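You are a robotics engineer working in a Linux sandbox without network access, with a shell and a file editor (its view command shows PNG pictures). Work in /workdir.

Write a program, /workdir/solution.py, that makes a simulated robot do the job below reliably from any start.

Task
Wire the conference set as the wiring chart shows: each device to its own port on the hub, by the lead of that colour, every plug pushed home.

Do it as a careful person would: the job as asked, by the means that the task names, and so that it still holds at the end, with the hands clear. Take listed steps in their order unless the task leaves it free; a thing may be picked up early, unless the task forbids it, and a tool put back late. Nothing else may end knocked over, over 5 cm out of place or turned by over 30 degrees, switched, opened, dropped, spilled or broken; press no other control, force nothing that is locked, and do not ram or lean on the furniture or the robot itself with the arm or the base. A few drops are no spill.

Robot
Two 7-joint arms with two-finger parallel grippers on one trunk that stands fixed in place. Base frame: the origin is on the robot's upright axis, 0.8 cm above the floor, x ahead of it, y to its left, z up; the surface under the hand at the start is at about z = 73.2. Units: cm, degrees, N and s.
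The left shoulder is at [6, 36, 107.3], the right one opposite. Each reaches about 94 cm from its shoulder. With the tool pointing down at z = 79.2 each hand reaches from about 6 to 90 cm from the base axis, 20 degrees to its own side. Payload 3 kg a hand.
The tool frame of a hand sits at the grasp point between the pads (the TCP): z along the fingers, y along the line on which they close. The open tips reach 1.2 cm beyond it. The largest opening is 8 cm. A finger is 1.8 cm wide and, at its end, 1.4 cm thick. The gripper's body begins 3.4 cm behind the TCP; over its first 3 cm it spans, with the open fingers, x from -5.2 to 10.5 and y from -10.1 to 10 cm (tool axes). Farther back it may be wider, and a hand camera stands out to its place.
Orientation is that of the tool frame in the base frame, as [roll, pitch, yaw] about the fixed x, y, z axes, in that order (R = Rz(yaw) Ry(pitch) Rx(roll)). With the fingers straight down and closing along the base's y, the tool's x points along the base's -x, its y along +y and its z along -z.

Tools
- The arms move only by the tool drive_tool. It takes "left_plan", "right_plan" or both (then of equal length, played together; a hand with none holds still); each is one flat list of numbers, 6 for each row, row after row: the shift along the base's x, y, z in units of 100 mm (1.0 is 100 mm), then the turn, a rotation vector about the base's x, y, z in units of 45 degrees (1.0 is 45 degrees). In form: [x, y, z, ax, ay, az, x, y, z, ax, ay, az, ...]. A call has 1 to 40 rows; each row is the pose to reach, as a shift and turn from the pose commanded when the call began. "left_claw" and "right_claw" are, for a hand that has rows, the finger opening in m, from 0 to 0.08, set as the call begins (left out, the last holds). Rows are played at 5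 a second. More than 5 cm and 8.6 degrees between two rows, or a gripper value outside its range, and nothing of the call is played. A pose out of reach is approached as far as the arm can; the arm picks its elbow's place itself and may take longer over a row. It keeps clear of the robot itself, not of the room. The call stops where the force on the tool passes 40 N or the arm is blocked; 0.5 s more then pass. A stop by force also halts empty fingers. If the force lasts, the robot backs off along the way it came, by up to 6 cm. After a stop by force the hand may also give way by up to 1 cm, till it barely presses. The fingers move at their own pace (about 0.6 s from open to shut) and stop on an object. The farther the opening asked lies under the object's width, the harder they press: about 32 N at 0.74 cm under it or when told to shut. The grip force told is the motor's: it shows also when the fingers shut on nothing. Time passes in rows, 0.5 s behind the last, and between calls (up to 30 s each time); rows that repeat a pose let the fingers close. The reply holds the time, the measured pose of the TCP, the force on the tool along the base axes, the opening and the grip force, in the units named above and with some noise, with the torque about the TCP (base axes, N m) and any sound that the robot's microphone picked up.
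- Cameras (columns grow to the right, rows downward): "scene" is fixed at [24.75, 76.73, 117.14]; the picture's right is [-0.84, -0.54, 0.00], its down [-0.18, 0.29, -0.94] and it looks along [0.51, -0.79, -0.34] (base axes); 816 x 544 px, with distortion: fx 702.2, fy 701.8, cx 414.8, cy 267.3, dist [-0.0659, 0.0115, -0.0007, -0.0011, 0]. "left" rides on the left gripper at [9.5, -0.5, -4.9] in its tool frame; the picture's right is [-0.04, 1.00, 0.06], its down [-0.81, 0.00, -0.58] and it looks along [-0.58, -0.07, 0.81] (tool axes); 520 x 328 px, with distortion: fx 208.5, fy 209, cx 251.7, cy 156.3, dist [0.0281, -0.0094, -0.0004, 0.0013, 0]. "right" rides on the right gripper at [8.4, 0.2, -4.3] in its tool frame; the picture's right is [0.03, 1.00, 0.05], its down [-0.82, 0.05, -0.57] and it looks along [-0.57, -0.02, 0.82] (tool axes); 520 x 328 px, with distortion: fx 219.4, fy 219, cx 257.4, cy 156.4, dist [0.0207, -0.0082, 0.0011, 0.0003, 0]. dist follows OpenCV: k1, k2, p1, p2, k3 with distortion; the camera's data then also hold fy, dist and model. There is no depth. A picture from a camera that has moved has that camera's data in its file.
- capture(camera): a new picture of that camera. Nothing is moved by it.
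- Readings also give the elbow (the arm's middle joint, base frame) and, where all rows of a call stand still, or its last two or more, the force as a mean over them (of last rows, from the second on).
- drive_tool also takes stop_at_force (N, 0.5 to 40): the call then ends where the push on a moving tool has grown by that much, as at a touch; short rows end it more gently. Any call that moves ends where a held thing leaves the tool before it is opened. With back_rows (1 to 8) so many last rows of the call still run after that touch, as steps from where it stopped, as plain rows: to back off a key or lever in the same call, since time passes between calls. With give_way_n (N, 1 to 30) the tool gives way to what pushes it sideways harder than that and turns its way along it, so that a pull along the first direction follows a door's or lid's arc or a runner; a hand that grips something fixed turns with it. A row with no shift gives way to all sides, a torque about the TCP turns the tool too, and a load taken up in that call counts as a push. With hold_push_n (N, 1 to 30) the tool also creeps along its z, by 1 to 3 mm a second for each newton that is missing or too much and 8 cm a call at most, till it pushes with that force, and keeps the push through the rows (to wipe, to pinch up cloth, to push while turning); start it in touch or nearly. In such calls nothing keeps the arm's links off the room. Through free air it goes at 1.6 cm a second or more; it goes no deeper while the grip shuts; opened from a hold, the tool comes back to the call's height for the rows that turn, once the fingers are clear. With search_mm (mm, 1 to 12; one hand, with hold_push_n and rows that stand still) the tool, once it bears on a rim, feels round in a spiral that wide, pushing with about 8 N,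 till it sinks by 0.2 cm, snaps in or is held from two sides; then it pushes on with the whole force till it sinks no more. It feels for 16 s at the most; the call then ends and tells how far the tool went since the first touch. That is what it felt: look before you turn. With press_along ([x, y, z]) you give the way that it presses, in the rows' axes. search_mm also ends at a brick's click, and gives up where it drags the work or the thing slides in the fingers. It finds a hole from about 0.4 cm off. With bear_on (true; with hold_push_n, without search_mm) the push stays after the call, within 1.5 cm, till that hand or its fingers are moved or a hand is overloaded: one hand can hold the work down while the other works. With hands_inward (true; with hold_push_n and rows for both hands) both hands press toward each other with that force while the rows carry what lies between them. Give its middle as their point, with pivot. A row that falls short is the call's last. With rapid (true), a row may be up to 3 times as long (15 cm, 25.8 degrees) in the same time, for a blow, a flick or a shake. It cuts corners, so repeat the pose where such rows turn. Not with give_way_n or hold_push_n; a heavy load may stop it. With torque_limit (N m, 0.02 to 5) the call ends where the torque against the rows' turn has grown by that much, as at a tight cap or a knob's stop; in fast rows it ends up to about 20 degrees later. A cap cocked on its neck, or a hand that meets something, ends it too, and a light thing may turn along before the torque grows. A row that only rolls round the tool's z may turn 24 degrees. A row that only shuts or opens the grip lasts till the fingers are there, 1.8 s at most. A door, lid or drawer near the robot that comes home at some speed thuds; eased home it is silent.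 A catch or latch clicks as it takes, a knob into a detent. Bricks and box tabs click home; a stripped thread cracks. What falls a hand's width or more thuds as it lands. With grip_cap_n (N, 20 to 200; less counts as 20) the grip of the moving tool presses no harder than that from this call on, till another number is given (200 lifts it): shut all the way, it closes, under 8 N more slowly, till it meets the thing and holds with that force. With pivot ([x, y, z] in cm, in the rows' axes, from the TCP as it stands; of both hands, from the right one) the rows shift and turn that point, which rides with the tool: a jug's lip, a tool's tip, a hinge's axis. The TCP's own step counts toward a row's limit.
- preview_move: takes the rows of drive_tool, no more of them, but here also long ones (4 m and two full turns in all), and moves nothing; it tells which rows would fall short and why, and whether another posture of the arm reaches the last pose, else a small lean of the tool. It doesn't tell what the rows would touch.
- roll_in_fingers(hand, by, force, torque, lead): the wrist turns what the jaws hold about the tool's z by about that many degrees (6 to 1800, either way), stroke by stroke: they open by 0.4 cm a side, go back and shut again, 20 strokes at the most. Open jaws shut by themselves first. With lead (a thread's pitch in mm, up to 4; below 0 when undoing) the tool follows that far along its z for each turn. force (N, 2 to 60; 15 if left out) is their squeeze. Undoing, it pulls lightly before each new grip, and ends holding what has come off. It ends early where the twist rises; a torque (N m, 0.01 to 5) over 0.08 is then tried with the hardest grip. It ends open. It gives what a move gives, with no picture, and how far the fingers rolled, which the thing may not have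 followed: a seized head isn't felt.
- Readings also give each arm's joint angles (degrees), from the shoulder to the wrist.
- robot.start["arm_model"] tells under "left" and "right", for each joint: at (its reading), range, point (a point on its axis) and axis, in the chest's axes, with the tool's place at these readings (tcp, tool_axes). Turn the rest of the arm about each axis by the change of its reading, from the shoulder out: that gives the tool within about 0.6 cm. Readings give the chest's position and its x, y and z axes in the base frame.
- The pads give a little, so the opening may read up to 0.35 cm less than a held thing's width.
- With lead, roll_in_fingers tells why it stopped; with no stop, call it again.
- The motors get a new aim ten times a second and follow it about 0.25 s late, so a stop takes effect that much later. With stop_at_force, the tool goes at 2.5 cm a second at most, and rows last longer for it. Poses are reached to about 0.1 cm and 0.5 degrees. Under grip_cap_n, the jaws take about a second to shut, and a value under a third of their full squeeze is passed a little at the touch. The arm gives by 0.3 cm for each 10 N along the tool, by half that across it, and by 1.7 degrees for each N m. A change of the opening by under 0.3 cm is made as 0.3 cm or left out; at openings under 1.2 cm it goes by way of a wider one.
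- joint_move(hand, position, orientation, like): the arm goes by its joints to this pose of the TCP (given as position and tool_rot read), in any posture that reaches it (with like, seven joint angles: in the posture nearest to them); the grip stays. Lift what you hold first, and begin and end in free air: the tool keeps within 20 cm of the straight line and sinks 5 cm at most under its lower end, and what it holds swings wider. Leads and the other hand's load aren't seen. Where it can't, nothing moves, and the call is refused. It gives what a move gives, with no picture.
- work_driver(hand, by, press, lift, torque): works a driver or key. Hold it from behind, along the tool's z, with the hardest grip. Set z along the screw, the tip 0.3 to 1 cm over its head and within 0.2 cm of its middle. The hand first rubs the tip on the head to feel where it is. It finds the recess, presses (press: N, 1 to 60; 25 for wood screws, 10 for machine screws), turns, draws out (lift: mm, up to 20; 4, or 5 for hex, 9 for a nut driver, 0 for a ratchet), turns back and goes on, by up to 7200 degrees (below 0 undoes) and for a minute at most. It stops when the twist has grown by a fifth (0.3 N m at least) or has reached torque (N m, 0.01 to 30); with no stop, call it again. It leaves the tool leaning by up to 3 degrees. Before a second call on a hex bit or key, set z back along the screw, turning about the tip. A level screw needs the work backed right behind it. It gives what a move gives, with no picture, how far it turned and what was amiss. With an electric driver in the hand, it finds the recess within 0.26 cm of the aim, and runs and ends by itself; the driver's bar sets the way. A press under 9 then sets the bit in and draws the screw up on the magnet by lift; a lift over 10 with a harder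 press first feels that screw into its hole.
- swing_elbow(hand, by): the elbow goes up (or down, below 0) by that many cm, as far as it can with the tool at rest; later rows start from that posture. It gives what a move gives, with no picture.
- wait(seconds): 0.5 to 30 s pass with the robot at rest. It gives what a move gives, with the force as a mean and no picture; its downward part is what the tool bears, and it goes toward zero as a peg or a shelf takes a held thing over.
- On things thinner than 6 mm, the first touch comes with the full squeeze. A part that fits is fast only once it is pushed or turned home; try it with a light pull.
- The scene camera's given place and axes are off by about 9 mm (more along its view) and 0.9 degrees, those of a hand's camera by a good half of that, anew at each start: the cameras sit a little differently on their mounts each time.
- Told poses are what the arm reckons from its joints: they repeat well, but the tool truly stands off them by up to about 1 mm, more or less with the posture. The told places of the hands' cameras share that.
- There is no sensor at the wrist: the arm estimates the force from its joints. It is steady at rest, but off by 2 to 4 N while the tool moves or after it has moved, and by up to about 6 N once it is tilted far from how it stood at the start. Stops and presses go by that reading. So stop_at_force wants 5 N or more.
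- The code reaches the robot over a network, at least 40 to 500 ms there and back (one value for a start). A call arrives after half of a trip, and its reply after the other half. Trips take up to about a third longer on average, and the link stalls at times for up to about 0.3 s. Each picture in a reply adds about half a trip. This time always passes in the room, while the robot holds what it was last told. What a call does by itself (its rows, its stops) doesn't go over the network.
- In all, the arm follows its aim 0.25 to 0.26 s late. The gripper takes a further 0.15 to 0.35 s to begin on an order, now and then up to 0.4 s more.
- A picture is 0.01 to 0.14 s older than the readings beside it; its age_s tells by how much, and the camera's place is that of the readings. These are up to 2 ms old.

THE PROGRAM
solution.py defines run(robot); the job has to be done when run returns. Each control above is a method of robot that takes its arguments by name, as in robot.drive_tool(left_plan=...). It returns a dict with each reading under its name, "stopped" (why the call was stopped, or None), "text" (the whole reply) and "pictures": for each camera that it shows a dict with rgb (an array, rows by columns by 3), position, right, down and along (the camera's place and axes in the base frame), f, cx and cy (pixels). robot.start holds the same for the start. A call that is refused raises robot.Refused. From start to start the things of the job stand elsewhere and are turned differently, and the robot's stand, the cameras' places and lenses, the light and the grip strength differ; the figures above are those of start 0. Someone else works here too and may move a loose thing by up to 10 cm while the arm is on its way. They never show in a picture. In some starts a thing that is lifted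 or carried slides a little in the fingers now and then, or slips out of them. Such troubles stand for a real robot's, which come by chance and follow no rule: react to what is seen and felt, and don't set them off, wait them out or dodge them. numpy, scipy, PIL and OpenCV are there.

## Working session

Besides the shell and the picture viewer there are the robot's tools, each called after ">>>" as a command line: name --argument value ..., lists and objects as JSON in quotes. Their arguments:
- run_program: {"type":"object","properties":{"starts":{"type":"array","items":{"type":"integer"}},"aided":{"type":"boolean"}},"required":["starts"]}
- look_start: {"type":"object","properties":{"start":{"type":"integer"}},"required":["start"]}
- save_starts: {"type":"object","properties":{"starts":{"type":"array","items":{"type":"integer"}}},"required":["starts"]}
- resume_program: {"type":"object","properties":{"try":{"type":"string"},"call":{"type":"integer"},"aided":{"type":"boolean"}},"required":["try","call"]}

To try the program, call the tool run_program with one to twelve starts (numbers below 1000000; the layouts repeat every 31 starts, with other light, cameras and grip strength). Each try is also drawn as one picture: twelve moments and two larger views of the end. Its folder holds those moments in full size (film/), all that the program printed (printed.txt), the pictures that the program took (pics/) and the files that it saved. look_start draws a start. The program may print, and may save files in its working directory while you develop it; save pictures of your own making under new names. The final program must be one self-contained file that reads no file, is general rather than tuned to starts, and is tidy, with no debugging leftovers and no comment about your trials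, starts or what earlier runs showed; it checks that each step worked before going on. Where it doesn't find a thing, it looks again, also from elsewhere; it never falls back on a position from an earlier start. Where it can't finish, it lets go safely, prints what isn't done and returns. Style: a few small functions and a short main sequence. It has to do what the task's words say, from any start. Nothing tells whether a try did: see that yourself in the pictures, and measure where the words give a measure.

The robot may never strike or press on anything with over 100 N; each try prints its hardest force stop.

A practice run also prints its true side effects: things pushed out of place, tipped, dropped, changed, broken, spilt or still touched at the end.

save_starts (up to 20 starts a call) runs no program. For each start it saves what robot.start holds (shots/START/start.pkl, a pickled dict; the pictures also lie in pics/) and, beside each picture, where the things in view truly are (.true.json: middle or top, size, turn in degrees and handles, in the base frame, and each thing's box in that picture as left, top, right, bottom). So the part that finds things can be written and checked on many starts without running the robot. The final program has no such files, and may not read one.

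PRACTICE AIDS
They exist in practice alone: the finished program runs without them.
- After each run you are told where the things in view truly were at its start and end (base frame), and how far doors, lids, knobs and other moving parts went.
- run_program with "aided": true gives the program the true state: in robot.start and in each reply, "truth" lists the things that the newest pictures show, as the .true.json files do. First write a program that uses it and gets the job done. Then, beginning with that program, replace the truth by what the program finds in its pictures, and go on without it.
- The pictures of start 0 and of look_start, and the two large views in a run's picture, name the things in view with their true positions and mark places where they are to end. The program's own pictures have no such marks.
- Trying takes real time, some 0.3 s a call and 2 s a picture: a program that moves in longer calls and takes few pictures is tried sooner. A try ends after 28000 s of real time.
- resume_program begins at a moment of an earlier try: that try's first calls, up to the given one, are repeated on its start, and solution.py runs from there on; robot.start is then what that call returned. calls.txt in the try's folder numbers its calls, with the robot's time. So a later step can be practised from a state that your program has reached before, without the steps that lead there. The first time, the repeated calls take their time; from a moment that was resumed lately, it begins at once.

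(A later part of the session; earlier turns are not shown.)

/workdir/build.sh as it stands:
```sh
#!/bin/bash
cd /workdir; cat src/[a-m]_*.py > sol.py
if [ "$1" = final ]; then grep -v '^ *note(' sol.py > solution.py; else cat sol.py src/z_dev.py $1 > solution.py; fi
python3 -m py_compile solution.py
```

```bash
cd /workdir && ls && ./build.sh final && wc -l solution.py && awk 'length>120' solution.py && sed -n 1,330p solution.py
```

```text
__pycache__
base.py
build.sh
c1.py
c10.py
c11.py
c12.py
c13.py
c14.py
c15.py
c16.py
c2.py
c3.py
c4.py
c5.py
c6.py
c7.py
c8.py
c9.py
chk.py
desks.py
e1.py
e2.py
e3.py
e4.py
e5.py
e6.py
e7.py
ed.py
ex1.py
ex2.py
ex3.py
ex4.py
ex5.py
ins.sh
lay.py
lay2.py
lg.sh
mkres.py
mont.py
pics
runs
rv.py
shots
sm.sh
sol.py
sol_old.py
solution.py
src
src_v1
src_v2
src_v3
src_v4
src_v5
start0
t1.py
t2.py
t3.py
t4.py
t5.py
t6.py
t7.py
t8.py
t9.py
tmp
truth.py
vis.py
x1.py
x10.py
x2.py
x3.py
x4.py
x5.py
x6.py
x7.py
x8.py
x9.py
x9b.py
1298 solution.py
"""Wire the conference set: each device to its port on the hub, by the lead of that colour.

Units are cm, degrees and N. A pose is a 4 x 4 matrix in the base frame, with x ahead and z up:
  hand  at the TCP, x pointing away from its camera, the fingers along -z
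  plug  in the middle of its body, x toward its metal tip
  box   at the foot of its front face, x into the box
  desk  on the table's front edge, x toward the boxes
"""
import itertools
from collections import namedtuple
from contextlib import suppress

import cv2
import numpy as np
from numpy.linalg import inv, norm
from scipy.optimize import least_squares
from scipy.spatial.transform import Rotation

# ---------------------------------------------------------------- the set

Lead = namedtuple("Lead", "label device width height tip hole")
LEADS = {  # the wiring chart, and the size of each lead's plugs and sockets
    "black": Lead("POWER", "power", 1.2, 1.2, 1.0, (0.64, 0.64)),
    "yellow": Lead("NETWORK", "network", 1.5, 1.3, 1.3, (1.3, 0.9)),
    "blue": Lead("SPEAKER", "speaker", 1.7, 1.1, 0.9, (1.3, 0.55)),
    "red": Lead("CAMERA", "camera", 1.7, 1.1, 0.9, (1.3, 0.55)),
}
Box = namedtuple("Box", "width height shade ports")
BOXES = {  # shade: brightness of the case against a socket's plate; ports: offset to the left
    "hub": Box(23, 6.6, 0.3, {"black": 8.1, "yellow": 2.7, "blue": -2.7, "red": -8.1}),
    "network": Box(10, 6.2, 0.7, {"yellow": 0}),
    "power": Box(9, 6.2, 1.15, {"black": 0}),
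    "speaker": Box(12, 6.0, 0.45, {"blue": 0}),
    "camera": Box(9, 6.0, 0.3, {"red": 0}),
}
BOX_DEPTH = 11.0
RAIL = 36.5  # from the table's front edge, at the most
PORT_HEIGHT = 3.4
PLATE = (2.55, 1.95)
BODY = 3.0  # length of a plug's body
SPAN = 35.0  # between the plugs of a lead that is being dragged

SIDES = {"left": 1, "right": -1}
UP = np.array([0.0, 0.0, 1.0])


class Setback(Exception):
    """A step did not work as planned."""


def own_side(colour):
    """1 if this lead belongs on the left of the hub, -1 if on the right."""
    return np.sign(BOXES["hub"].ports[colour])


# ---------------------------------------------------------------- geometry

def pose(point, yaw=0.0, pitch=0.0, roll=0.0):
    """A positive pitch raises the x axis."""
    matrix = np.eye(4)
    matrix[:3, :3] = Rotation.from_euler("ZYX", [yaw, -pitch, roll], degrees=True).as_matrix()
    matrix[:3, 3] = point
    return matrix


def shift(x=0.0, y=0.0, z=0.0):
    matrix = np.eye(4)
    matrix[:3, 3] = x, y, z
    return matrix


def raised(frame, by):
    return shift(z=by) @ frame


def pitched(frame, by):
    return frame @ pose((0, 0, 0), 0, by)


def origin(frame):
    return frame[:3, 3]


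def place(frame, points):
    return np.asarray(points) @ frame[:3, :3].T + frame[:3, 3]


def within(points, frame, xs, ys, zs=(-np.inf, np.inf)):
    local, (low, high) = place(inv(frame), points), np.transpose([xs, ys, zs])
    return ((local > low) & (local < high)).all(-1)


def bearing(vector):
    return np.degrees(np.arctan2(vector[1], vector[0]))


def heading(frame):
    return bearing(frame[:3, 0])


def angles(frame):
    return Rotation.from_matrix(frame[:3, :3]).as_euler("ZYX", degrees=True) * (1, -1, 1)


def motion(start, end):
    """The shift and the rotation vector from one pose to another."""
    return np.r_[origin(end - start), Rotation.from_matrix(end[:3, :3] @ start[:3, :3].T).as_rotvec(degrees=True)]


def lattice(xs, ys, zs):
    """All points with these coordinates; axes of a single value are dropped."""
    return np.stack(np.meshgrid(xs, ys, zs, indexing="ij"), -1).astype(float).squeeze()


def corners(xs, ys, zs):
    return lattice(xs, ys, zs).reshape(-1, 3)


def steps(low, high, step):
    return np.arange(low, high + step / 2, step)


def disc(radius):
    return cv2.getStructuringElement(cv2.MORPH_ELLIPSE, (2 * round(radius) + 1,) * 2)


# ---------------------------------------------------------------- cameras

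def told_pose(picture):
    matrix = shift(*picture["position"])
    axes = np.column_stack([picture["right"], picture["down"], picture["along"]])
    matrix[:3, :3] = Rotation.from_matrix(axes).as_matrix()
    return matrix


class View:
    """An undistorted picture of a hand camera; `seen` marks what the fingers leave free."""

    def __init__(self, picture, hand, mount, gap):
        self.picture, self.hand, self.gap = picture, hand, gap
        self.camera = hand @ mount
        self.lens = np.array([[picture["f"], 0, picture["cx"]],
                              [0, picture.get("fy", picture["f"]), picture["cy"]], [0, 0, 1]])
        self.projection = self.lens @ inv(self.camera)[:3]
        rgb = np.asarray(picture["rgb"], np.uint8)
        maps = cv2.initUndistortRectifyMap(self.lens, np.array(picture.get("dist", [0.0] * 5)), None,
                                           self.lens, rgb.shape[1::-1], cv2.CV_32FC1)
        self.rgb = cv2.remap(rgb, *maps, cv2.INTER_CUBIC, borderMode=cv2.BORDER_REPLICATE).astype(np.float32)
        self.grey = self.rgb.mean(2)
        self.seen = cv2.remap(np.ones_like(self.grey), *maps, cv2.INTER_NEAREST)
        for side in (1, -1):
            for part in (corners((-1, 1), (-0.05, 1.5), (-1.05, 0.7)),
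                         np.r_[corners((-1, 1), (0.7, 1.5), 0.4), corners((-1.2, 1.2), (0.9, 3), (2.2, 4))]):
                self.cover(self.seen, place(hand, (part + (0, gap / 2, 0)) * (1, side, 1)))
        self.cover(self.seen, place(hand, corners((-2, 2), (-10, 10), (3.3, 6))))

    def project(self, points):
        image = place(self.projection, points)
        return (image[..., :2] / np.maximum(image[..., 2:], 0.5)).astype(np.float32)

    def sample(self, image, points):
        return cv2.remap(image, self.project(points), None, cv2.INTER_LINEAR)

    def cover(self, mask, points):
        """Clear the mask where the convex body with these corners shows."""
        cv2.fillConvexPoly(mask, cv2.convexHull(self.project(points).round().astype(np.int32)), 0)


def matched_rays(views):
    """Features seen in two views each: both views' numbers and both rays in camera axes."""
    sift, found, pairs = cv2.SIFT_create(contrastThreshold=0.02, enable_precise_upscale=True), [], []
    for view in views:
        mask = cv2.erode(view.seen, disc(5)).astype(np.uint8)
        points, looks = sift.detectAndCompute(view.grey.astype(np.uint8), mask)
        rays = np.array([(*point.pt, 1) for point in points]).reshape(-1, 3) @ inv(view.lens).T
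        found.append((rays / norm(rays, axis=1, keepdims=True), looks))
    for i, j in itertools.combinations([k for k in range(len(views)) if len(found[k][0]) > 1], 2):
        for best, second in cv2.BFMatcher().knnMatch(found[i][1], found[j][1], 2):
            if best.distance < 0.75 * second.distance:
                pairs.append((i, j, found[i][0][best.queryIdx], found[j][0][best.trainIdx]))
    if len(pairs) < 50:
        raise Setback("too little is in view to calibrate a camera")
    return map(np.array, zip(*pairs))


def steepest_rise(positions, profile):
    slope = np.gradient(profile)
    near = abs(positions - positions[slope.argmax()]) < 0.12
    return np.average(positions, weights=near * np.maximum(slope - 0.4 * slope.max(), 1e-9))


def pad_corners(views):
    """The pads' outer lower corners in the hand frame, and the pixels at which they show."""
    view, still = views[0], np.sort([view.grey for view in views], axis=0)[-3:].mean(0)
    span, points, pixels = steps(-0.25, 0.25, 0.01), [], []
    pattern = np.pad(np.zeros((14, 28), np.float32), ((0, 7), (7, 0)), constant_values=1)
    for side in (1, -1):
        corner = np.array([-0.9, side * (view.gap / 2 + 0.92), -0.94])
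        around = corner + lattice(0, side * steps(-2.4, 2.05, 0.05), steps(-2.05, 3.1, 0.05))
        patch = view.sample(np.log((still + 5) / np.median(still)), place(view.hand, around))
        match = cv2.matchTemplate(np.minimum(patch, -0.4), pattern, cv2.TM_CCOEFF)
        rough = around[14:, 7:][np.unravel_index(match.argmax(), match.shape)]
        across = lattice(0, side * span, steps(0.4, 1.0, 0.05))
        down = lattice(0, side * steps(-0.65, -0.25, 0.05), -span)
        out = steepest_rise(span, view.sample(still, place(view.hand, rough + across)).mean(1))
        low = steepest_rise(span, view.sample(still, place(view.hand, rough + down)).mean(0))
        points.append(corner)
        pixels.append(view.project(place(view.hand, rough + (0, side * out, -low))))
    return np.array(points), np.array(pixels)


def fit_mount(views):
    """The camera's true pose on its hand, from features of the room and from the finger pads."""
    first, second, rays_a, rays_b = matched_rays(views)
    hands = np.array([view.hand for view in views])
    told = inv(views[0].hand) @ views[0].camera

    def mount(x):
        return told @ pose(x[:3], *x[3:])

    def ray_misses(x):
        cameras = hands @ mount(x)
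        a = np.einsum("nij,nj->ni", cameras[first, :3, :3], rays_a)
        b = np.einsum("nij,nj->ni", cameras[second, :3, :3], rays_b)
        base = cameras[second, :3, 3] - cameras[first, :3, 3]
        scale = np.hypot(norm(np.cross(base, a), axis=1), norm(np.cross(base, b), axis=1))
        return views[0].lens[0, 0] * (np.cross(base, a) * b).sum(1) / (scale + 1e-9)

    def pad_misses(x):
        image = place(views[0].lens @ inv(mount(x))[:3], pads)
        miss = image[:, :2] / image[:, 2:] - pixels
        return np.r_[8 * miss.mean(0), 2 * (miss[0] - miss[1])]

    def misses(x):
        return np.r_[weight * ray_misses(x), pad_misses(x), x]

    x = np.zeros(6)
    for tolerances in ((8, 5, 3, 2), (1.5, 1, 0.6, 0.6, 0.6)):
        pads, pixels = pad_corners([View(view.picture, view.hand, mount(x), view.gap) for view in views])
        for tolerance in tolerances:
            weight = 1 / (1 + (ray_misses(x) / tolerance) ** 2)
            x = least_squares(misses, x).x
    return mount(x)

# ---------------------------------------------------------------- finding boxes and their ports

def socket_layers(colour, y, z, blur):
    """How far plate and hole cover the points (y, z) round a socket's middle."""
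    def rounded(size, radius):
        dy, dz = abs(y) - size[0] / 2 + radius, abs(z) - size[1] / 2 + radius
        outside = np.hypot(np.maximum(dy, 0), np.maximum(dz, 0)) + np.minimum(np.maximum(dy, dz), 0) - radius
        return 0.5 - 0.5 * np.tanh(outside / blur)
    return rounded(PLATE, 0.2), rounded(LEADS[colour].hole, 0.32 if colour == "black" else 0.02)


def label_layer(text, y, z):
    """How far the lettering covers the points (y, z) round a label's middle."""
    canvas = np.zeros((60, 200), np.uint8)
    cv2.putText(canvas, text, (15, 40), cv2.FONT_HERSHEY_SIMPLEX, 1, 255, 3)
    left, top, width, height = cv2.boundingRect(canvas)
    columns = left + width * (0.5 - y / 4.42) - 0.5
    rows = top + height * (0.5 - z * len(text) / 4.4) - 0.5
    canvas = cv2.GaussianBlur(canvas.astype(np.float32) / 255, (0, 0), 2)
    return cv2.remap(canvas, columns.astype(np.float32), rows.astype(np.float32), cv2.INTER_LINEAR)


def face_pattern(name, y, z):
    box = BOXES[name]
    pattern = np.full(y.shape, box.shade)
    for colour, offset in box.ports.items():
        plate, hole = socket_layers(colour, y - offset, z - PORT_HEIGHT, 0.08)
        ink = 0.4 if box.shade > 1 else 1.15
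        pattern += (1 - box.shade) * plate - 0.72 * hole
        pattern += (ink - box.shade) * label_layer(LEADS[colour].label, y - offset, z - 5.1)
    return pattern.astype(np.float32)


def fine_detail(image, seen):
    """The logarithm of the image without its shading; zero where it is not seen."""
    image = np.log(image + 6) * seen
    shading = cv2.blur(image, (15, 15)) / (cv2.blur(seen, (15, 15)) + 1e-4)
    return cv2.GaussianBlur((image - shading) * seen, (0, 0), 0.8)


def search_box(views, name, guess, ahead, aside, rise, turn):
    """Search round a guess for the box's lettered front: its pose and how well it matches."""
    cell, half = 0.125, max(BOXES[name].ports.values()) + 2.8
    face = lattice(0, steps(-half, half, cell), steps(1.9, 5.7, cell))
    pattern = 100 * face_pattern(name, face[..., 1], face[..., 2])
    pattern = fine_detail(pattern, np.ones_like(pattern))
    strip = lattice(0, steps(aside[0] - half, aside[1] + half, cell), steps(1.9 - rise, 5.7 + rise, cell))
    best = guess, -1.0
    for x, yaw in itertools.product(steps(*ahead, 0.7), steps(-turn, turn, 4 if name == "hub" else 8)):
        frame = guess @ pose((x, np.mean(aside), 0), yaw) @ shift(y=-np.mean(aside))
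        points, scores = place(frame, strip), []
        for view in views:
            seen = (view.sample(view.seen, points) > 0.99).astype(np.float32)
            detail = fine_detail(view.sample(view.grey, points), seen)
            energy = cv2.matchTemplate(detail ** 2 + 1e-3, np.ones_like(pattern), cv2.TM_CCORR)
            scores.append(cv2.matchTemplate(detail, pattern, cv2.TM_CCORR) / np.sqrt(energy) / norm(pattern))
        score = np.mean(scores, axis=0)
        if score.max() > best[1]:
            i, j = np.unravel_index(score.argmax(), score.shape)
            best = frame @ shift(0, aside[0] + i * cell, j * cell - rise), score.max()
    return best


def refine_box(views, name, guess, colours):
    """Fit plates and holes of these open ports: the box's pose and how well they match.

    A single view only shifts the front within its plane.
    """
    def moved(x):
        return guess @ (pose(x[:3], 10 * x[3]) if len(views) > 1 else shift(0, x[1], x[2]))

    patch = lattice(0, steps(-1.65, 1.65, 0.05), steps(-1.3, 1.3, 0.05))
    y, z = patch[..., 1], patch[..., 2]
    ports = {colour: patch + (0, BOXES[name].ports[colour], PORT_HEIGHT) for colour in colours}

    def sightings(frame, blur):
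        for view, (colour, points) in itertools.product(views, ports.items()):
            seen = view.sample(cv2.erode(view.seen, disc(3)), place(frame, points)) > 0.99
            plate, hole = socket_layers(colour, y, z, blur)
            if seen.mean() > 0.6 and seen[hole > 0.5].mean() > 0.9:
                shading = np.linalg.qr(np.stack([y ** 0, y, z], -1)[seen])[0]
                model = np.linalg.qr(np.stack([y ** 0, y, z, plate, hole], -1)[seen])[0]
                yield view, points, seen, shading, model

    def unexplained(frame, view, points, seen, shading, model):
        grey = view.sample(view.grey, place(frame, points))[seen]
```

```bash
cd /workdir && sed -n 330,820p solution.py
```

```text
        grey = view.sample(view.grey, place(frame, points))[seen]
        return (grey - model @ (grey @ model)) / (np.std(grey - shading @ (grey @ shading)) + 0.1)

    def misfit(x):
        return np.concatenate([unexplained(moved(x), *sighting) for sighting in found] + [x])

    def slopes(x):
        return np.array([misfit(x + step) - misfit(x - step) for step in 0.02 * np.eye(4)]).T / 0.04

    x = np.zeros(4)
    for blur in (0.2, 0.08):
        found = list(sightings(moved(x), blur))
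        if len({id(sighting[0]) for sighting in found}) < len(views):
            return guess, 0.0
        x = least_squares(misfit, x, slopes, loss="soft_l1", f_scale=0.4, xtol=1e-3, max_nfev=25).x
    return moved(x), np.median([1 - np.mean(unexplained(moved(x), *sighting) ** 2) for sighting in found])


# ---------------------------------------------------------------- finding the table and the leads

CELL = 0.15
GRID = lattice(steps(0.7, 34, CELL), steps(-62, 62, CELL), 0.45)
ON_TABLE = (1, 1, 0.05, 10, 8, 8)  # how freely a plug may lie: x, y, z, yaw, pitch, roll


def area(mask):
    return mask.sum() * CELL ** 2


def patches(mask, least):
    """The connected parts of the mask that have at least this area."""
    _, labels, stats, _ = cv2.connectedComponentsWithStats(mask.astype(np.uint8))
    return mask & (stats[labels, cv2.CC_STAT_AREA] * CELL ** 2 > least)


def distances(mask):
    return CELL * cv2.distanceTransform((~mask).astype(np.uint8), cv2.DIST_L2, 5)


def look_up(values, points):
    """The values that a map of the desk holds at these points."""
    cells = ((points - GRID[0, 0])[:, :2] / CELL).astype(int).clip(0, np.array(values.shape) - 1)
    return values[cells[:, 0], cells[:, 1]]


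def find_desk(views, guess):
    """The table's front edge: the strongest straight change of colour near the guess."""
    strip, best = lattice(steps(-14, 14, 0.25), steps(-40, 40, 1), 0), (guess, 0.0)
    for yaw in steps(-24, 24, 0.5):
        frame, change = guess @ pose((0, 0, 0), yaw), 0
        for view in views:
            seen = view.sample(view.seen, place(frame, strip)) > 0.99
            light = np.log(view.sample(view.rgb, place(frame, strip)) + 6)
            change += (np.clip(light[3:] - light[:-3], -0.3, 0.3) * (seen[3:] & seen[:-3])[..., None]).sum(1)
        strength = norm(change, axis=1)
        if strength.max() > best[1]:
            best = frame @ shift(strip[strength.argmax(), 0, 0] + 0.4), strength.max()
    return best[0]


def lead_colours(rgb, seen):
    """Where a top view shows each lead's colour, judged against the table round about."""
    def peaks(strength, least):
        return (strength > least) & (strength > 0.4 * cv2.dilate(strength, disc(4)))

    rgb = cv2.GaussianBlur(rgb, (0, 0), 0.7)
    table = cv2.medianBlur(np.where(seen[..., None], rgb, np.median(rgb[seen], axis=0)).astype(np.uint8), 51)
    red, green, blue = cv2.split(np.log((rgb + 3) / (table + 3.0)))
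    dark = cv2.morphologyEx(np.log(rgb[..., :2].max(2) * seen + 3), cv2.MORPH_BLACKHAT, disc(1.2 / CELL))
    masks = {"red": peaks(red - green, np.maximum(0.22, 0.7 * (green - blue))),
             "blue": peaks(blue - red, np.maximum(0.4, -0.8 * green))}
    other = cv2.dilate((masks["red"] | masks["blue"]).astype(np.uint8), disc(1)) > 0
    masks["yellow"] = peaks(red - blue, np.maximum(0.3, 2 * (red - green))) & (red > -0.45) & ~other
    masks["black"] = peaks(dark, 0.5) & ~other & ~masks["yellow"]
    return masks


class Survey:
    """A map of the leads on the table, put together from several views."""

    def __init__(self, views, desk, solids):
        self.desk, self.views, self.points = desk, views, place(desk, GRID)
        self.masks = {colour: np.zeros(GRID.shape[:2], bool) for colour in LEADS}
        self.source, nearest = np.zeros(GRID.shape[:2], int), np.full(GRID.shape[:2], np.inf)
        for number, view in enumerate(views):
            free = view.seen.copy()
            for frame, *extent in solids:
                view.cover(free, place(frame, corners(*extent)))
            seen = view.sample(cv2.erode(free, disc(2)), self.points) > 0.99
            distance = np.where(seen, norm(self.points - origin(view.camera), axis=2), np.inf)
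            for colour, mask in lead_colours(view.sample(view.rgb, self.points), seen).items():
                self.masks[colour] = np.where(distance < nearest, mask, self.masks[colour])
            self.source[distance < nearest] = number
            nearest = np.minimum(nearest, distance)
        self.hidden = np.isinf(nearest)
        self.masks = {colour: patches(mask, 0.5) for colour, mask in self.masks.items()}

    def others(self, colour, *plugs):
        """Where the other leads lie. Specks on these plugs, which mirror any colour, are left out."""
        shiny = np.any([within(self.points, plug, (-2.5, 3.3), (-1.2, 1.2)) for plug in plugs], axis=0)
        masks = [mask for other, mask in self.masks.items() if other != colour]
        return np.any([mask & ~shiny | patches(mask, 2.5) for mask in masks], axis=0)

    def brink(self, colour):
        """The points at which this lead reaches the table's edge."""
        return GRID[:5][patches(self.masks[colour], 2.5)[:5]]

    def plugs(self, colour):
        """Poses of what looks like a plug of this colour with its cable, the likeliest first."""
        lead, span = LEADS[colour], steps(-4.2, 4.2, CELL)
        image = np.where(self.masks[colour], 1, 0.4 * (self.others(colour) | self.hidden)).astype(np.float32)
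        yaws, scores = steps(0, 350, 10), []
        for yaw in yaws:
            x, y, _ = np.moveaxis(place(pose((0, 0, 0), -yaw), lattice(span, span, 0)), -1, 0)
            edge = np.maximum(abs(x) - BODY / 2, abs(y) - lead.width / 2)
            tail = (abs(y) < 0.3) & (abs(x) > BODY / 2) & (abs(x) < 4)
            parts = ((1, (edge < 0) & (abs(y) > 0.25)), (-1, (edge > 0.25) & (edge < 0.7) & (abs(y) > 0.6)),
                     (0.3, tail & (x < 0)), (-0.3, tail & (x > 0)))
            scores.append(cv2.filter2D(image, -1, sum(weight * part / part.sum() for weight, part in parts)))
        score, turn, found = np.max(scores, axis=0), np.argmax(scores, axis=0), []
        while score.max() > 0.65:
            cell = np.unravel_index(score.argmax(), score.shape)
            guess = lying(self.desk, colour, self.desk @ pose(GRID[cell], yaws[turn[cell]]), -6)
            plug, match = fit_plug(self.views[self.source[cell]], colour, guess, ON_TABLE, 0.6)
            if score.max() + match > 1.45:
                found.append(lying(self.desk, colour, plug))
            score[norm(GRID - GRID[cell], axis=2) < 5] = 0
        return found


TINTS = {"red": (1, -1, 0), "blue": (-1, 0, 1), "yellow": (2, 0, -2), "black": (0, -1, 0)}


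def perch(colour, plug):
    """The height of a plug's middle over the table when it lies tilted like this."""
    lead, (along, across, flat) = LEADS[colour], abs(plug[2, :3])
    thickness = lead.height * np.hypot(across, flat) if colour == "black" else lead.width * across + lead.height * flat
    return (BODY * along + thickness) / 2


def lying(desk, colour, plug, pitch=0.0, roll=0.0):
    """This plug as it would lie on the table with this tilt."""
    frame = pose((*origin(plug)[:2], origin(desk)[2]), heading(plug), pitch, roll)
    return raised(frame, perch(colour, frame))


def plug_outline(view, colour, frame):
    """Points on the body's outline, in the plug's frame, and their outward normals in the picture."""
    lead = LEADS[colour]
    half = np.array([BODY, lead.width, lead.height]) / 2
    if colour == "black":
        turns = np.radians(steps(0, 340, 20))
        shape = np.array([(x, np.cos(turn), np.sin(turn)) for x in (-1, 1) for turn in turns])
        shape = np.concatenate([shape * (half - bevel) for bevel in ((0.08, 0, 0), (0, 0.08, 0.08))])
    else:
        shape = np.concatenate([corners(*[(-1, 1)] * 3) * (half - bevel) for bevel in 0.08 * (1 - np.eye(3))])
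    pixels = view.project(place(frame, shape))
    hull, points, normals = cv2.convexHull(pixels, returnPoints=False).ravel(), [], []
    for a, b in zip(hull, np.roll(hull, -1)):
        side = pixels[b] - pixels[a]
        count = round(min(norm(side), 60) / 2)
        points += [shape[a] + (k + 0.5) / count * (shape[b] - shape[a]) for k in range(count)]
        normals += [np.array([side[1], -side[0]]) / max(norm(side), 1)] * count
    return np.reshape(points, (-1, 3)), np.reshape(normals, (-1, 2))


def plug_edges(view, colour, frame, reach):
    """For each outline point in sight, the nearest clear edge of that colour and its clearness."""
    points, normals = plug_outline(view, colour, frame)
    reach = max(2.0, reach * view.lens[0, 0] / norm(origin(frame) - origin(view.camera)))
    offsets = steps(-reach - 2.5, reach + 2.5, 0.5)
    pixels = view.project(place(frame, points))
    lines = (pixels[:, None] + offsets[:, None] * normals[:, None]).astype(np.float32)
    rgb = cv2.remap(cv2.GaussianBlur(view.rgb, (0, 0), 0.8), lines, None, cv2.INTER_CUBIC)
    tint = np.log(np.maximum(rgb, 0) + 4) @ TINTS[colour]
    clear = np.clip((tint[:, :-10] - tint[:, 10:] - 0.15) / 0.3, 0, 1)
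    strength = clear * norm(np.gradient(np.sqrt(np.maximum(rgb, 0)), axis=1), axis=2)[:, 5:-5]
    best = (strength * (1 - 0.5 * (offsets[5:-5] / reach) ** 2)).argmax(1)
    weights = strength ** 2 * (abs(np.arange(strength.shape[1]) - best[:, None]) <= 3) + 1e-12
    edges = pixels + normals * (weights @ offsets[5:-5] / weights.sum(1))[:, None]
    clear = clear[np.arange(len(best)), best]
    seen = cv2.remap(view.seen, (edges + 2 * normals)[None].astype(np.float32), None, cv2.INTER_NEAREST)[0] > 0
    used = seen if colour == "black" else seen | (clear > 0.5)
    return points[used], normals[used], edges[used], clear[used]


def fit_plug(view, colour, guess, spread, reach):
    """Fit the body's outline: the plug's pose and the share of the outline that is confirmed.

    `spread` is the guess's uncertainty in x, y, z, yaw, pitch and roll. A plug tilts over its lower edges.
    """
    def moved(x):
        frame = level @ pose(x[:3] * spread[:3], *tilt + x[3:] * spread[3:])
        return raised(frame, perch(colour, frame) - perch(colour, guess))

    def misses(x):
        return ((view.project(place(moved(x), points)) - edges) * normals).sum(1)

    x, level = np.zeros(6), pose(origin(guess), heading(guess))
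    tilt = angles(inv(level) @ guess)
    for share in (1, 1, 0.6, 0.4, 0.2, 0.1, 0.1):
        points, normals, edges, clear = plug_edges(view, colour, moved(x), share * reach)
        if clear.sum() < 6:
            return guess, 0.0
        for tolerance in np.array([8, 4, 2, 2]) * share + 0.5:
            slopes = np.array([misses(x + step) - misses(x - step) for step in 0.1 * np.eye(6)]).T / 0.2
            weight = 0.5 * clear / (1 + (misses(x) / tolerance) ** 2) / tolerance ** 2
            x = x - np.linalg.solve(weight * slopes.T @ slopes + np.eye(6), weight * slopes.T @ misses(x) + x)
    return moved(x), np.mean(clear * (abs(misses(x)) < 1.2))


# ---------------------------------------------------------------- hands

LEAN = 14.0  # of the fingers toward a plug's tip: it lengthens the reach and keeps the hand off the boxes
CLEAR = 18.0  # at this height over the table a hand passes over everything
STIFFNESS = 65.0  # of an arm across the fingers, N/cm


class Rig:
    """The robot, its newest readings and what is known of the table."""

    def __init__(self, robot):
        self.robot, self.reply = robot, robot.start
        self.hands = [Hand(self, name) for name in SIDES]
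        self.desk, self.boxes, self.survey = shift(52, 10, 74), {}, None
        self.plugged, self.doubted, self.misgrips, self.patience = {}, set(), [], 16

    def hand_for(self, *frames):
        """The hand that reaches all these poses more easily, if any does."""
        hand = max(self.hands, key=lambda hand: min(map(hand.spare_reach, frames)))
        return hand if min(map(hand.spare_reach, frames)) > 0 else None

    def on_desk(self, frame):
        return place(inv(self.desk), origin(frame))

    def from_edge(self, frame, distance):
        """This pose, moved to lie so far from the table's edge."""
        return shift(*self.desk[:3, 0] * (distance - self.on_desk(frame)[0])) @ frame

    def free_plugs(self, colour):
        return 2 - sum(colour in port for port in self.plugged)

    def seat(self, colour, name):
        """The pose of a plug that is home in this box."""
        return self.boxes[name] @ shift(-BODY / 2, BOXES[name].ports[colour], PORT_HEIGHT)

    def solids(self):
        """Boxes and seated plugs, each as a frame with its extent in x, y and z."""
        found = [(self.seat(*port), (-2.6, 1.6), (-1, 1), (-PORT_HEIGHT, 0.7)) for port in self.plugged]
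        for name, frame in self.boxes.items():
            half = BOXES[name].width / 2 + 0.2
            found.append((frame, (-0.2, BOX_DEPTH), (-half, half), (0, BOXES[name].height + 0.2)))
            if name == "camera":
                found.append((frame, (3.3, 9), (-4, 4), (0, 15)))
        return found

    def has_room(self, frame, gap):
        """Whether a hand with a plug can come down to this pose without touching a box or a seated plug."""
        fingers = [corners((-1.2, 0, 1.2), np.array([0.5, 1, -0.5, -1]) * (gap / 2 + thick), z)
                   for thick, z in ((1.8, (-0.5, 0.5)), (2.7, (1.5, 2.5)))]
        body = corners((-2.3, 0, 2.3), np.linspace(-10.6, 10.6, 15), (3.4, 6))
        front = np.r_[corners(5.4, (-3, 0, 3), (5, 8)), corners(2.7, (-0.8, 0.8), -1.5)]
        camera = corners((-12.5, -10.5, -8.5), (-2.5, 0, 2.5), (3.3, 4.6, 6))
        points = place(frame, np.concatenate([*fingers, body, front, camera]))
        return not any(within(points, *solid).any() for solid in self.solids())


class Hand:
    def __init__(self, rig, name):
        self.rig, self.name, self.side = rig, name, SIDES[name]
        self.resting, self.snapped, self.taken_at = False, False, None
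        self.shoulder = np.array([6, 36 * self.side, 107.3])
        self.mount = self.told_mount = inv(self.pose) @ told_pose(rig.reply["pictures"][name])

    def reading(self, key):
        return np.array(self.rig.reply[f"{self.name}_{key}"])

    @property
    def pose(self):
        roll, pitch, yaw = self.reading("tool_rot")
        return pose(self.reading("position"), yaw, -pitch, roll) @ np.diag([-1, 1, -1, 1])

    @property
    def gap(self):
        return float(self.reading("finger_gap"))

    def coordinates(self, frame):
        """x, y, z, yaw, pitch and roll, with the yaw wound to the range of the wrist."""
        (yaw, pitch, roll), middle = angles(frame), self.easy_yaw(frame)
        return np.r_[origin(frame), middle + (yaw - middle + 180) % 360 - 180, pitch, roll]

    def easy_yaw(self, frame):
        return bearing(origin(frame) - self.shoulder) - 48 * self.side

    def spare_reach(self, frame):
        """How far the arm is from its limits at this pose; below zero it is out of reach."""
        arm = origin(frame) + 20.7 * frame[:3, 2] - self.shoulder
        along = arm @ frame[:3, 2]
        twist = abs(self.coordinates(frame)[3] - self.easy_yaw(frame))
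        return min(71.3 - np.hypot(along, np.sqrt(arm @ arm - along ** 2) - 8.8), (165 - twist) / 8)

    def look(self):
        picture = self.rig.robot.capture(camera=self.name)["pictures"][self.name]
        return View(picture, told_pose(picture) @ inv(self.told_mount), self.mount, self.gap)

    def drive(self, rows, gap=None, guard=None, **orders):
        """Play rows of shifts and turns; tells whether a force or an obstacle stopped them."""
        orders[f"{self.name}_plan"] = (rows / (10, 10, 10, 45, 45, 45)).ravel().tolist()
        if gap is not None:
            orders[f"{self.name}_claw"] = gap / 100
        if guard is not None:
            orders["stop_at_force"] = float(guard)
        try:
            self.rig.reply = self.rig.robot.drive_tool(**orders)
        except self.rig.robot.Refused as refusal:
            raise Setback(f"a move was refused: {refusal}") from None
        self.snapped |= any(line.startswith("heard") and "snap" in line for line in self.rig.reply["text"].split("\n"))
        return self.rig.reply["stopped"] is not None

    def set_gap(self, gap):
        self.drive(np.zeros((2, 6)), gap)

    def nudge(self, vector, pace, guard=None):
        """Shift the aim, whatever the hand is pressing on; `pace` is the length of a row."""
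        shares = np.linspace(0, 1, int(norm(vector) / pace) + 2)[1:]
        return self.drive(np.outer(shares, np.r_[vector, 0, 0, 0]), guard=guard)

    def load(self, way):
        return -self.reading("wrist_force") @ way

    def press(self, way, limit, travel):
        """Push on in short steps, yielding to side loads, until a snap, this load or this travel."""
        start, stops = origin(self.pose), 0
        for _ in range(80):
            load = self.load(way)
            if self.snapped or load > limit or (origin(self.pose) - start) @ way > travel or stops == 3:
                return
            aside = (self.reading("wrist_force") + load * way) * (load > 7)
            onward = np.clip(limit - load, 8, 24) * way * (norm(aside) < 13)
            stops += self.nudge((onward + 0.6 * aside) / STIFFNESS, 0.09)

    def unload(self, way):
        for _ in range(2):
            self.nudge(-max(0, self.load(way)) / STIFFNESS * way, 0.2)

    def path(self, frames, pace):
        """Short steps on straight lines from the first of these poses through the others."""
        for a, b in itertools.pairwise(map(self.coordinates, frames)):
            count = int(max(norm((b - a)[:3]) / pace, norm((b - a)[3:]) / 7.5)) + 1
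            yield from (pose(point[:3], *point[3:]) for point in np.linspace(a, b, count + 1)[1:])

    def move(self, *frames, pace=None, gap=None, guard=None):
        """Go through these poses; slowly if the last is so low that the hand could strike something."""
        pace = pace or (4.0 if self.rig.on_desk(frames[-1])[2] > CLEAR - 1 else 1.2)
        self.resting, path = False, list(self.path([self.pose, *frames], pace))
        for first in range(0, len(path), 22):
            start = self.pose
            rows = [motion(start, frame) for frame in self.path([start, *path[first:first + 22]], 4.5)]
            if self.drive(np.array(rows + rows[-1:]), gap, guard):
                raise Setback(f"the {self.name} hand met something or lost what it held")
        if norm(origin(self.pose) - origin(frames[-1])) > 1.5:
            raise Setback(f"the {self.name} hand fell short")

    def aloft(self, frame):
        return raised(frame, max(0, CLEAR - self.rig.on_desk(frame)[2]))

    def is_wound(self):
        return not -40 < self.reading("joint angles")[2] < 75

    def unwind(self):
        """Turn the shoulder, which drifts round as the arm works, back to its easy posture; needs free air."""
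        with suppress(self.rig.robot.Refused):
            self.rig.reply = self.rig.robot.joint_move(
                hand=self.name, position=self.reading("position").tolist(),
                orientation=self.reading("tool_rot").tolist(), like=[-25, 8, 12, 120, 0, 53, -12])

    def travel(self, frame, gap=None):
        """Send the other hand aside and go to this pose over the top of everything."""
        for hand in self.rig.hands:
            if hand is not self or self.is_wound():
                hand.rest()
        self.move(self.aloft(self.pose), self.aloft(frame), gap=gap)
        if self.rig.on_desk(frame)[2] < CLEAR:
            self.move(frame)

    def rest(self):
        if not self.resting:
            _, y, z = origin(self.rig.desk)
            self.move(self.aloft(self.pose), shift(61, self.side * max(49, 50 + self.side * y), z + 26))
            if self.is_wound():
                self.unwind()
            self.resting = True

# ---------------------------------------------------------------- getting to know the table

def calibrate(hand):
    """Look about from several poses and fit the camera's mount; returns the corrected views."""
    stations = [shift(0, 8 + 18 * hand.side) @ pose(point, *angles) for point, angles in (
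        ((58, 8, 93), (-35, 5, 0)), ((60, 8, 93), (0, 0, -25)), ((62, 0, 93), (0, -22, 0)),
        ((60, -8, 93), (0, 0, 25)), ((58, -8, 93), (35, 5, 0)), ((60, 0, 91), (0, 28, 0)),
        ((56, 0, 85), (0, 5, 0)))]
    hand.travel(stations[0], gap=3)
    views = []
    for station in stations:
        hand.move(station)
        views.append(hand.look())
    hand.mount = fit_mount(views)
    return [View(view.picture, view.hand, hand.mount, view.gap) for view in views]


def locate_box(rig, name, along, doubt):
    """Find the box that stands about `along` to the left of the desk's middle."""
    ports = {colour: y for colour, y in BOXES[name].ports.items() if (colour, name) not in rig.plugged}
    for aside in (0, 5, -5, 10, -10):
        guess, middle = rig.desk @ shift(22, along + aside), np.mean(list(ports.values()))
        stations = [guess @ pose((x, middle + y, z), 0, LEAN) for x, y, z in ((-12, 2, 10), (-9.5, -2, 8))]
        hand, views = rig.hand_for(*stations), []
        if hand is None:
            continue
        hand.travel(stations[0], gap=8)
        for station in stations:
            hand.move(station)
            views.append(hand.look())
        guess, score = search_box(views, name, guess, (-7, 5), (-doubt, doubt), 0.5, 32)
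        frame, match = refine_box(views, name, guess, ports)
        if score > 0.5 and match > 0.88:
            rig.boxes[name] = frame
            return
    raise Setback(f"the {name} box was not found")


def locate_everything(rig):
    left, right = (calibrate(hand) for hand in rig.hands)
    desk = find_desk(left[1:4] + right[1:4], rig.desk)
    hub, _ = search_box([left[0], left[6], right[4], right[6]], "hub", desk @ shift(22), (-7, 5), (-32, 32), 2, 16)
    desk = find_desk(left[1:4] + right[1:4], desk @ shift(0, *place(inv(desk), origin(hub))[1:]))
    rig.desk = desk
    locate_box(rig, "hub", 0, 14)
    rig.desk = desk @ shift(0, *place(inv(desk), origin(rig.boxes["hub"]))[1:])
    for name, along in (("speaker", -20), ("camera", -34), ("power", 34), ("network", 20)):
        locate_box(rig, name, along, 7)
    rig.desk[2, 3] = np.median([origin(frame)[2] for frame in rig.boxes.values()])


def back_box(rig, name):
    """Slide a box against the rail behind it, so that it stands firm when a plug is pushed in."""
    locate_box(rig, name, rig.on_desk(rig.boxes[name])[1], 8)
    x, y, _ = rig.on_desk(rig.boxes[name] @ shift(2))
    gap, ahead = min(8, BOXES[name].width - 4.5), rig.desk[:3, 0]
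    askew = (gap / 2 + 1.5) * abs(rig.boxes[name][:3, 1] @ ahead)
    start = rig.desk @ pose((x - 4.6 - askew, y, 4.4), 0, 27)
    hand = max(rig.hands, key=lambda hand: hand.spare_reach(start))
    hand.travel(start, gap=gap)
    hand.snapped = False
    hand.press(ahead, 26 if name == "hub" else 17, RAIL - BOX_DEPTH - rig.on_desk(hand.pose)[0])
    felt = rig.on_desk(hand.pose)[0] + 1.32
    hand.nudge(-2 * ahead, 1)
    locate_box(rig, name, y, 4)
    seen = inv(rig.desk) @ rig.boxes[name]
    if abs(seen[1, 0]) * BOXES[name].width < 0.63 and abs(origin(seen)[0] - felt) < 0.6:
        rig.boxes[name] = rig.desk @ shift(felt, *origin(seen)[1:])  # square to the rail; touch beats sight
    return True


def look_down(rig, places):
    views = []
    for x, y in places if rig.hands[1].resting else places[::-1]:
        for station in (rig.desk @ pose((x - back, y, 22), 0, back - 10) for back in (0, 5, 10)):
            if hand := rig.hand_for(station):
                hand.travel(station, gap=8)
                views.append(hand.look())
                break
    return views


def is_seated(rig, views, colour, name):
    seat = rig.seat(colour, name)
    near = sorted(views, key=lambda view: norm(origin(view.camera) - origin(seat)))[:2]
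    fits = [fit_plug(view, colour, seat, (0.5, 0.3, 0.05, 3, 1, 1), 0.5) for view in near]
    return max(match for _, match in fits) > 0.5


def survey(rig):
    """Map the leads, unless none was touched since; looks from more places if a plug is missing."""
    views, due = [], rig.free_plugs
    for places in () if rig.survey else ([(10, 33), (10, 11), (10, -11), (10, -33)],
                                         [(22, 50), (3, 22), (3, 0), (3, -22), (22, -50)]):
        views += look_down(rig, places)
        rig.survey = Survey(views, rig.desk, rig.solids())
        plugs = {colour: rig.survey.plugs(colour) for colour in LEADS}
        for (colour, name), home in list(rig.plugged.items()):
```

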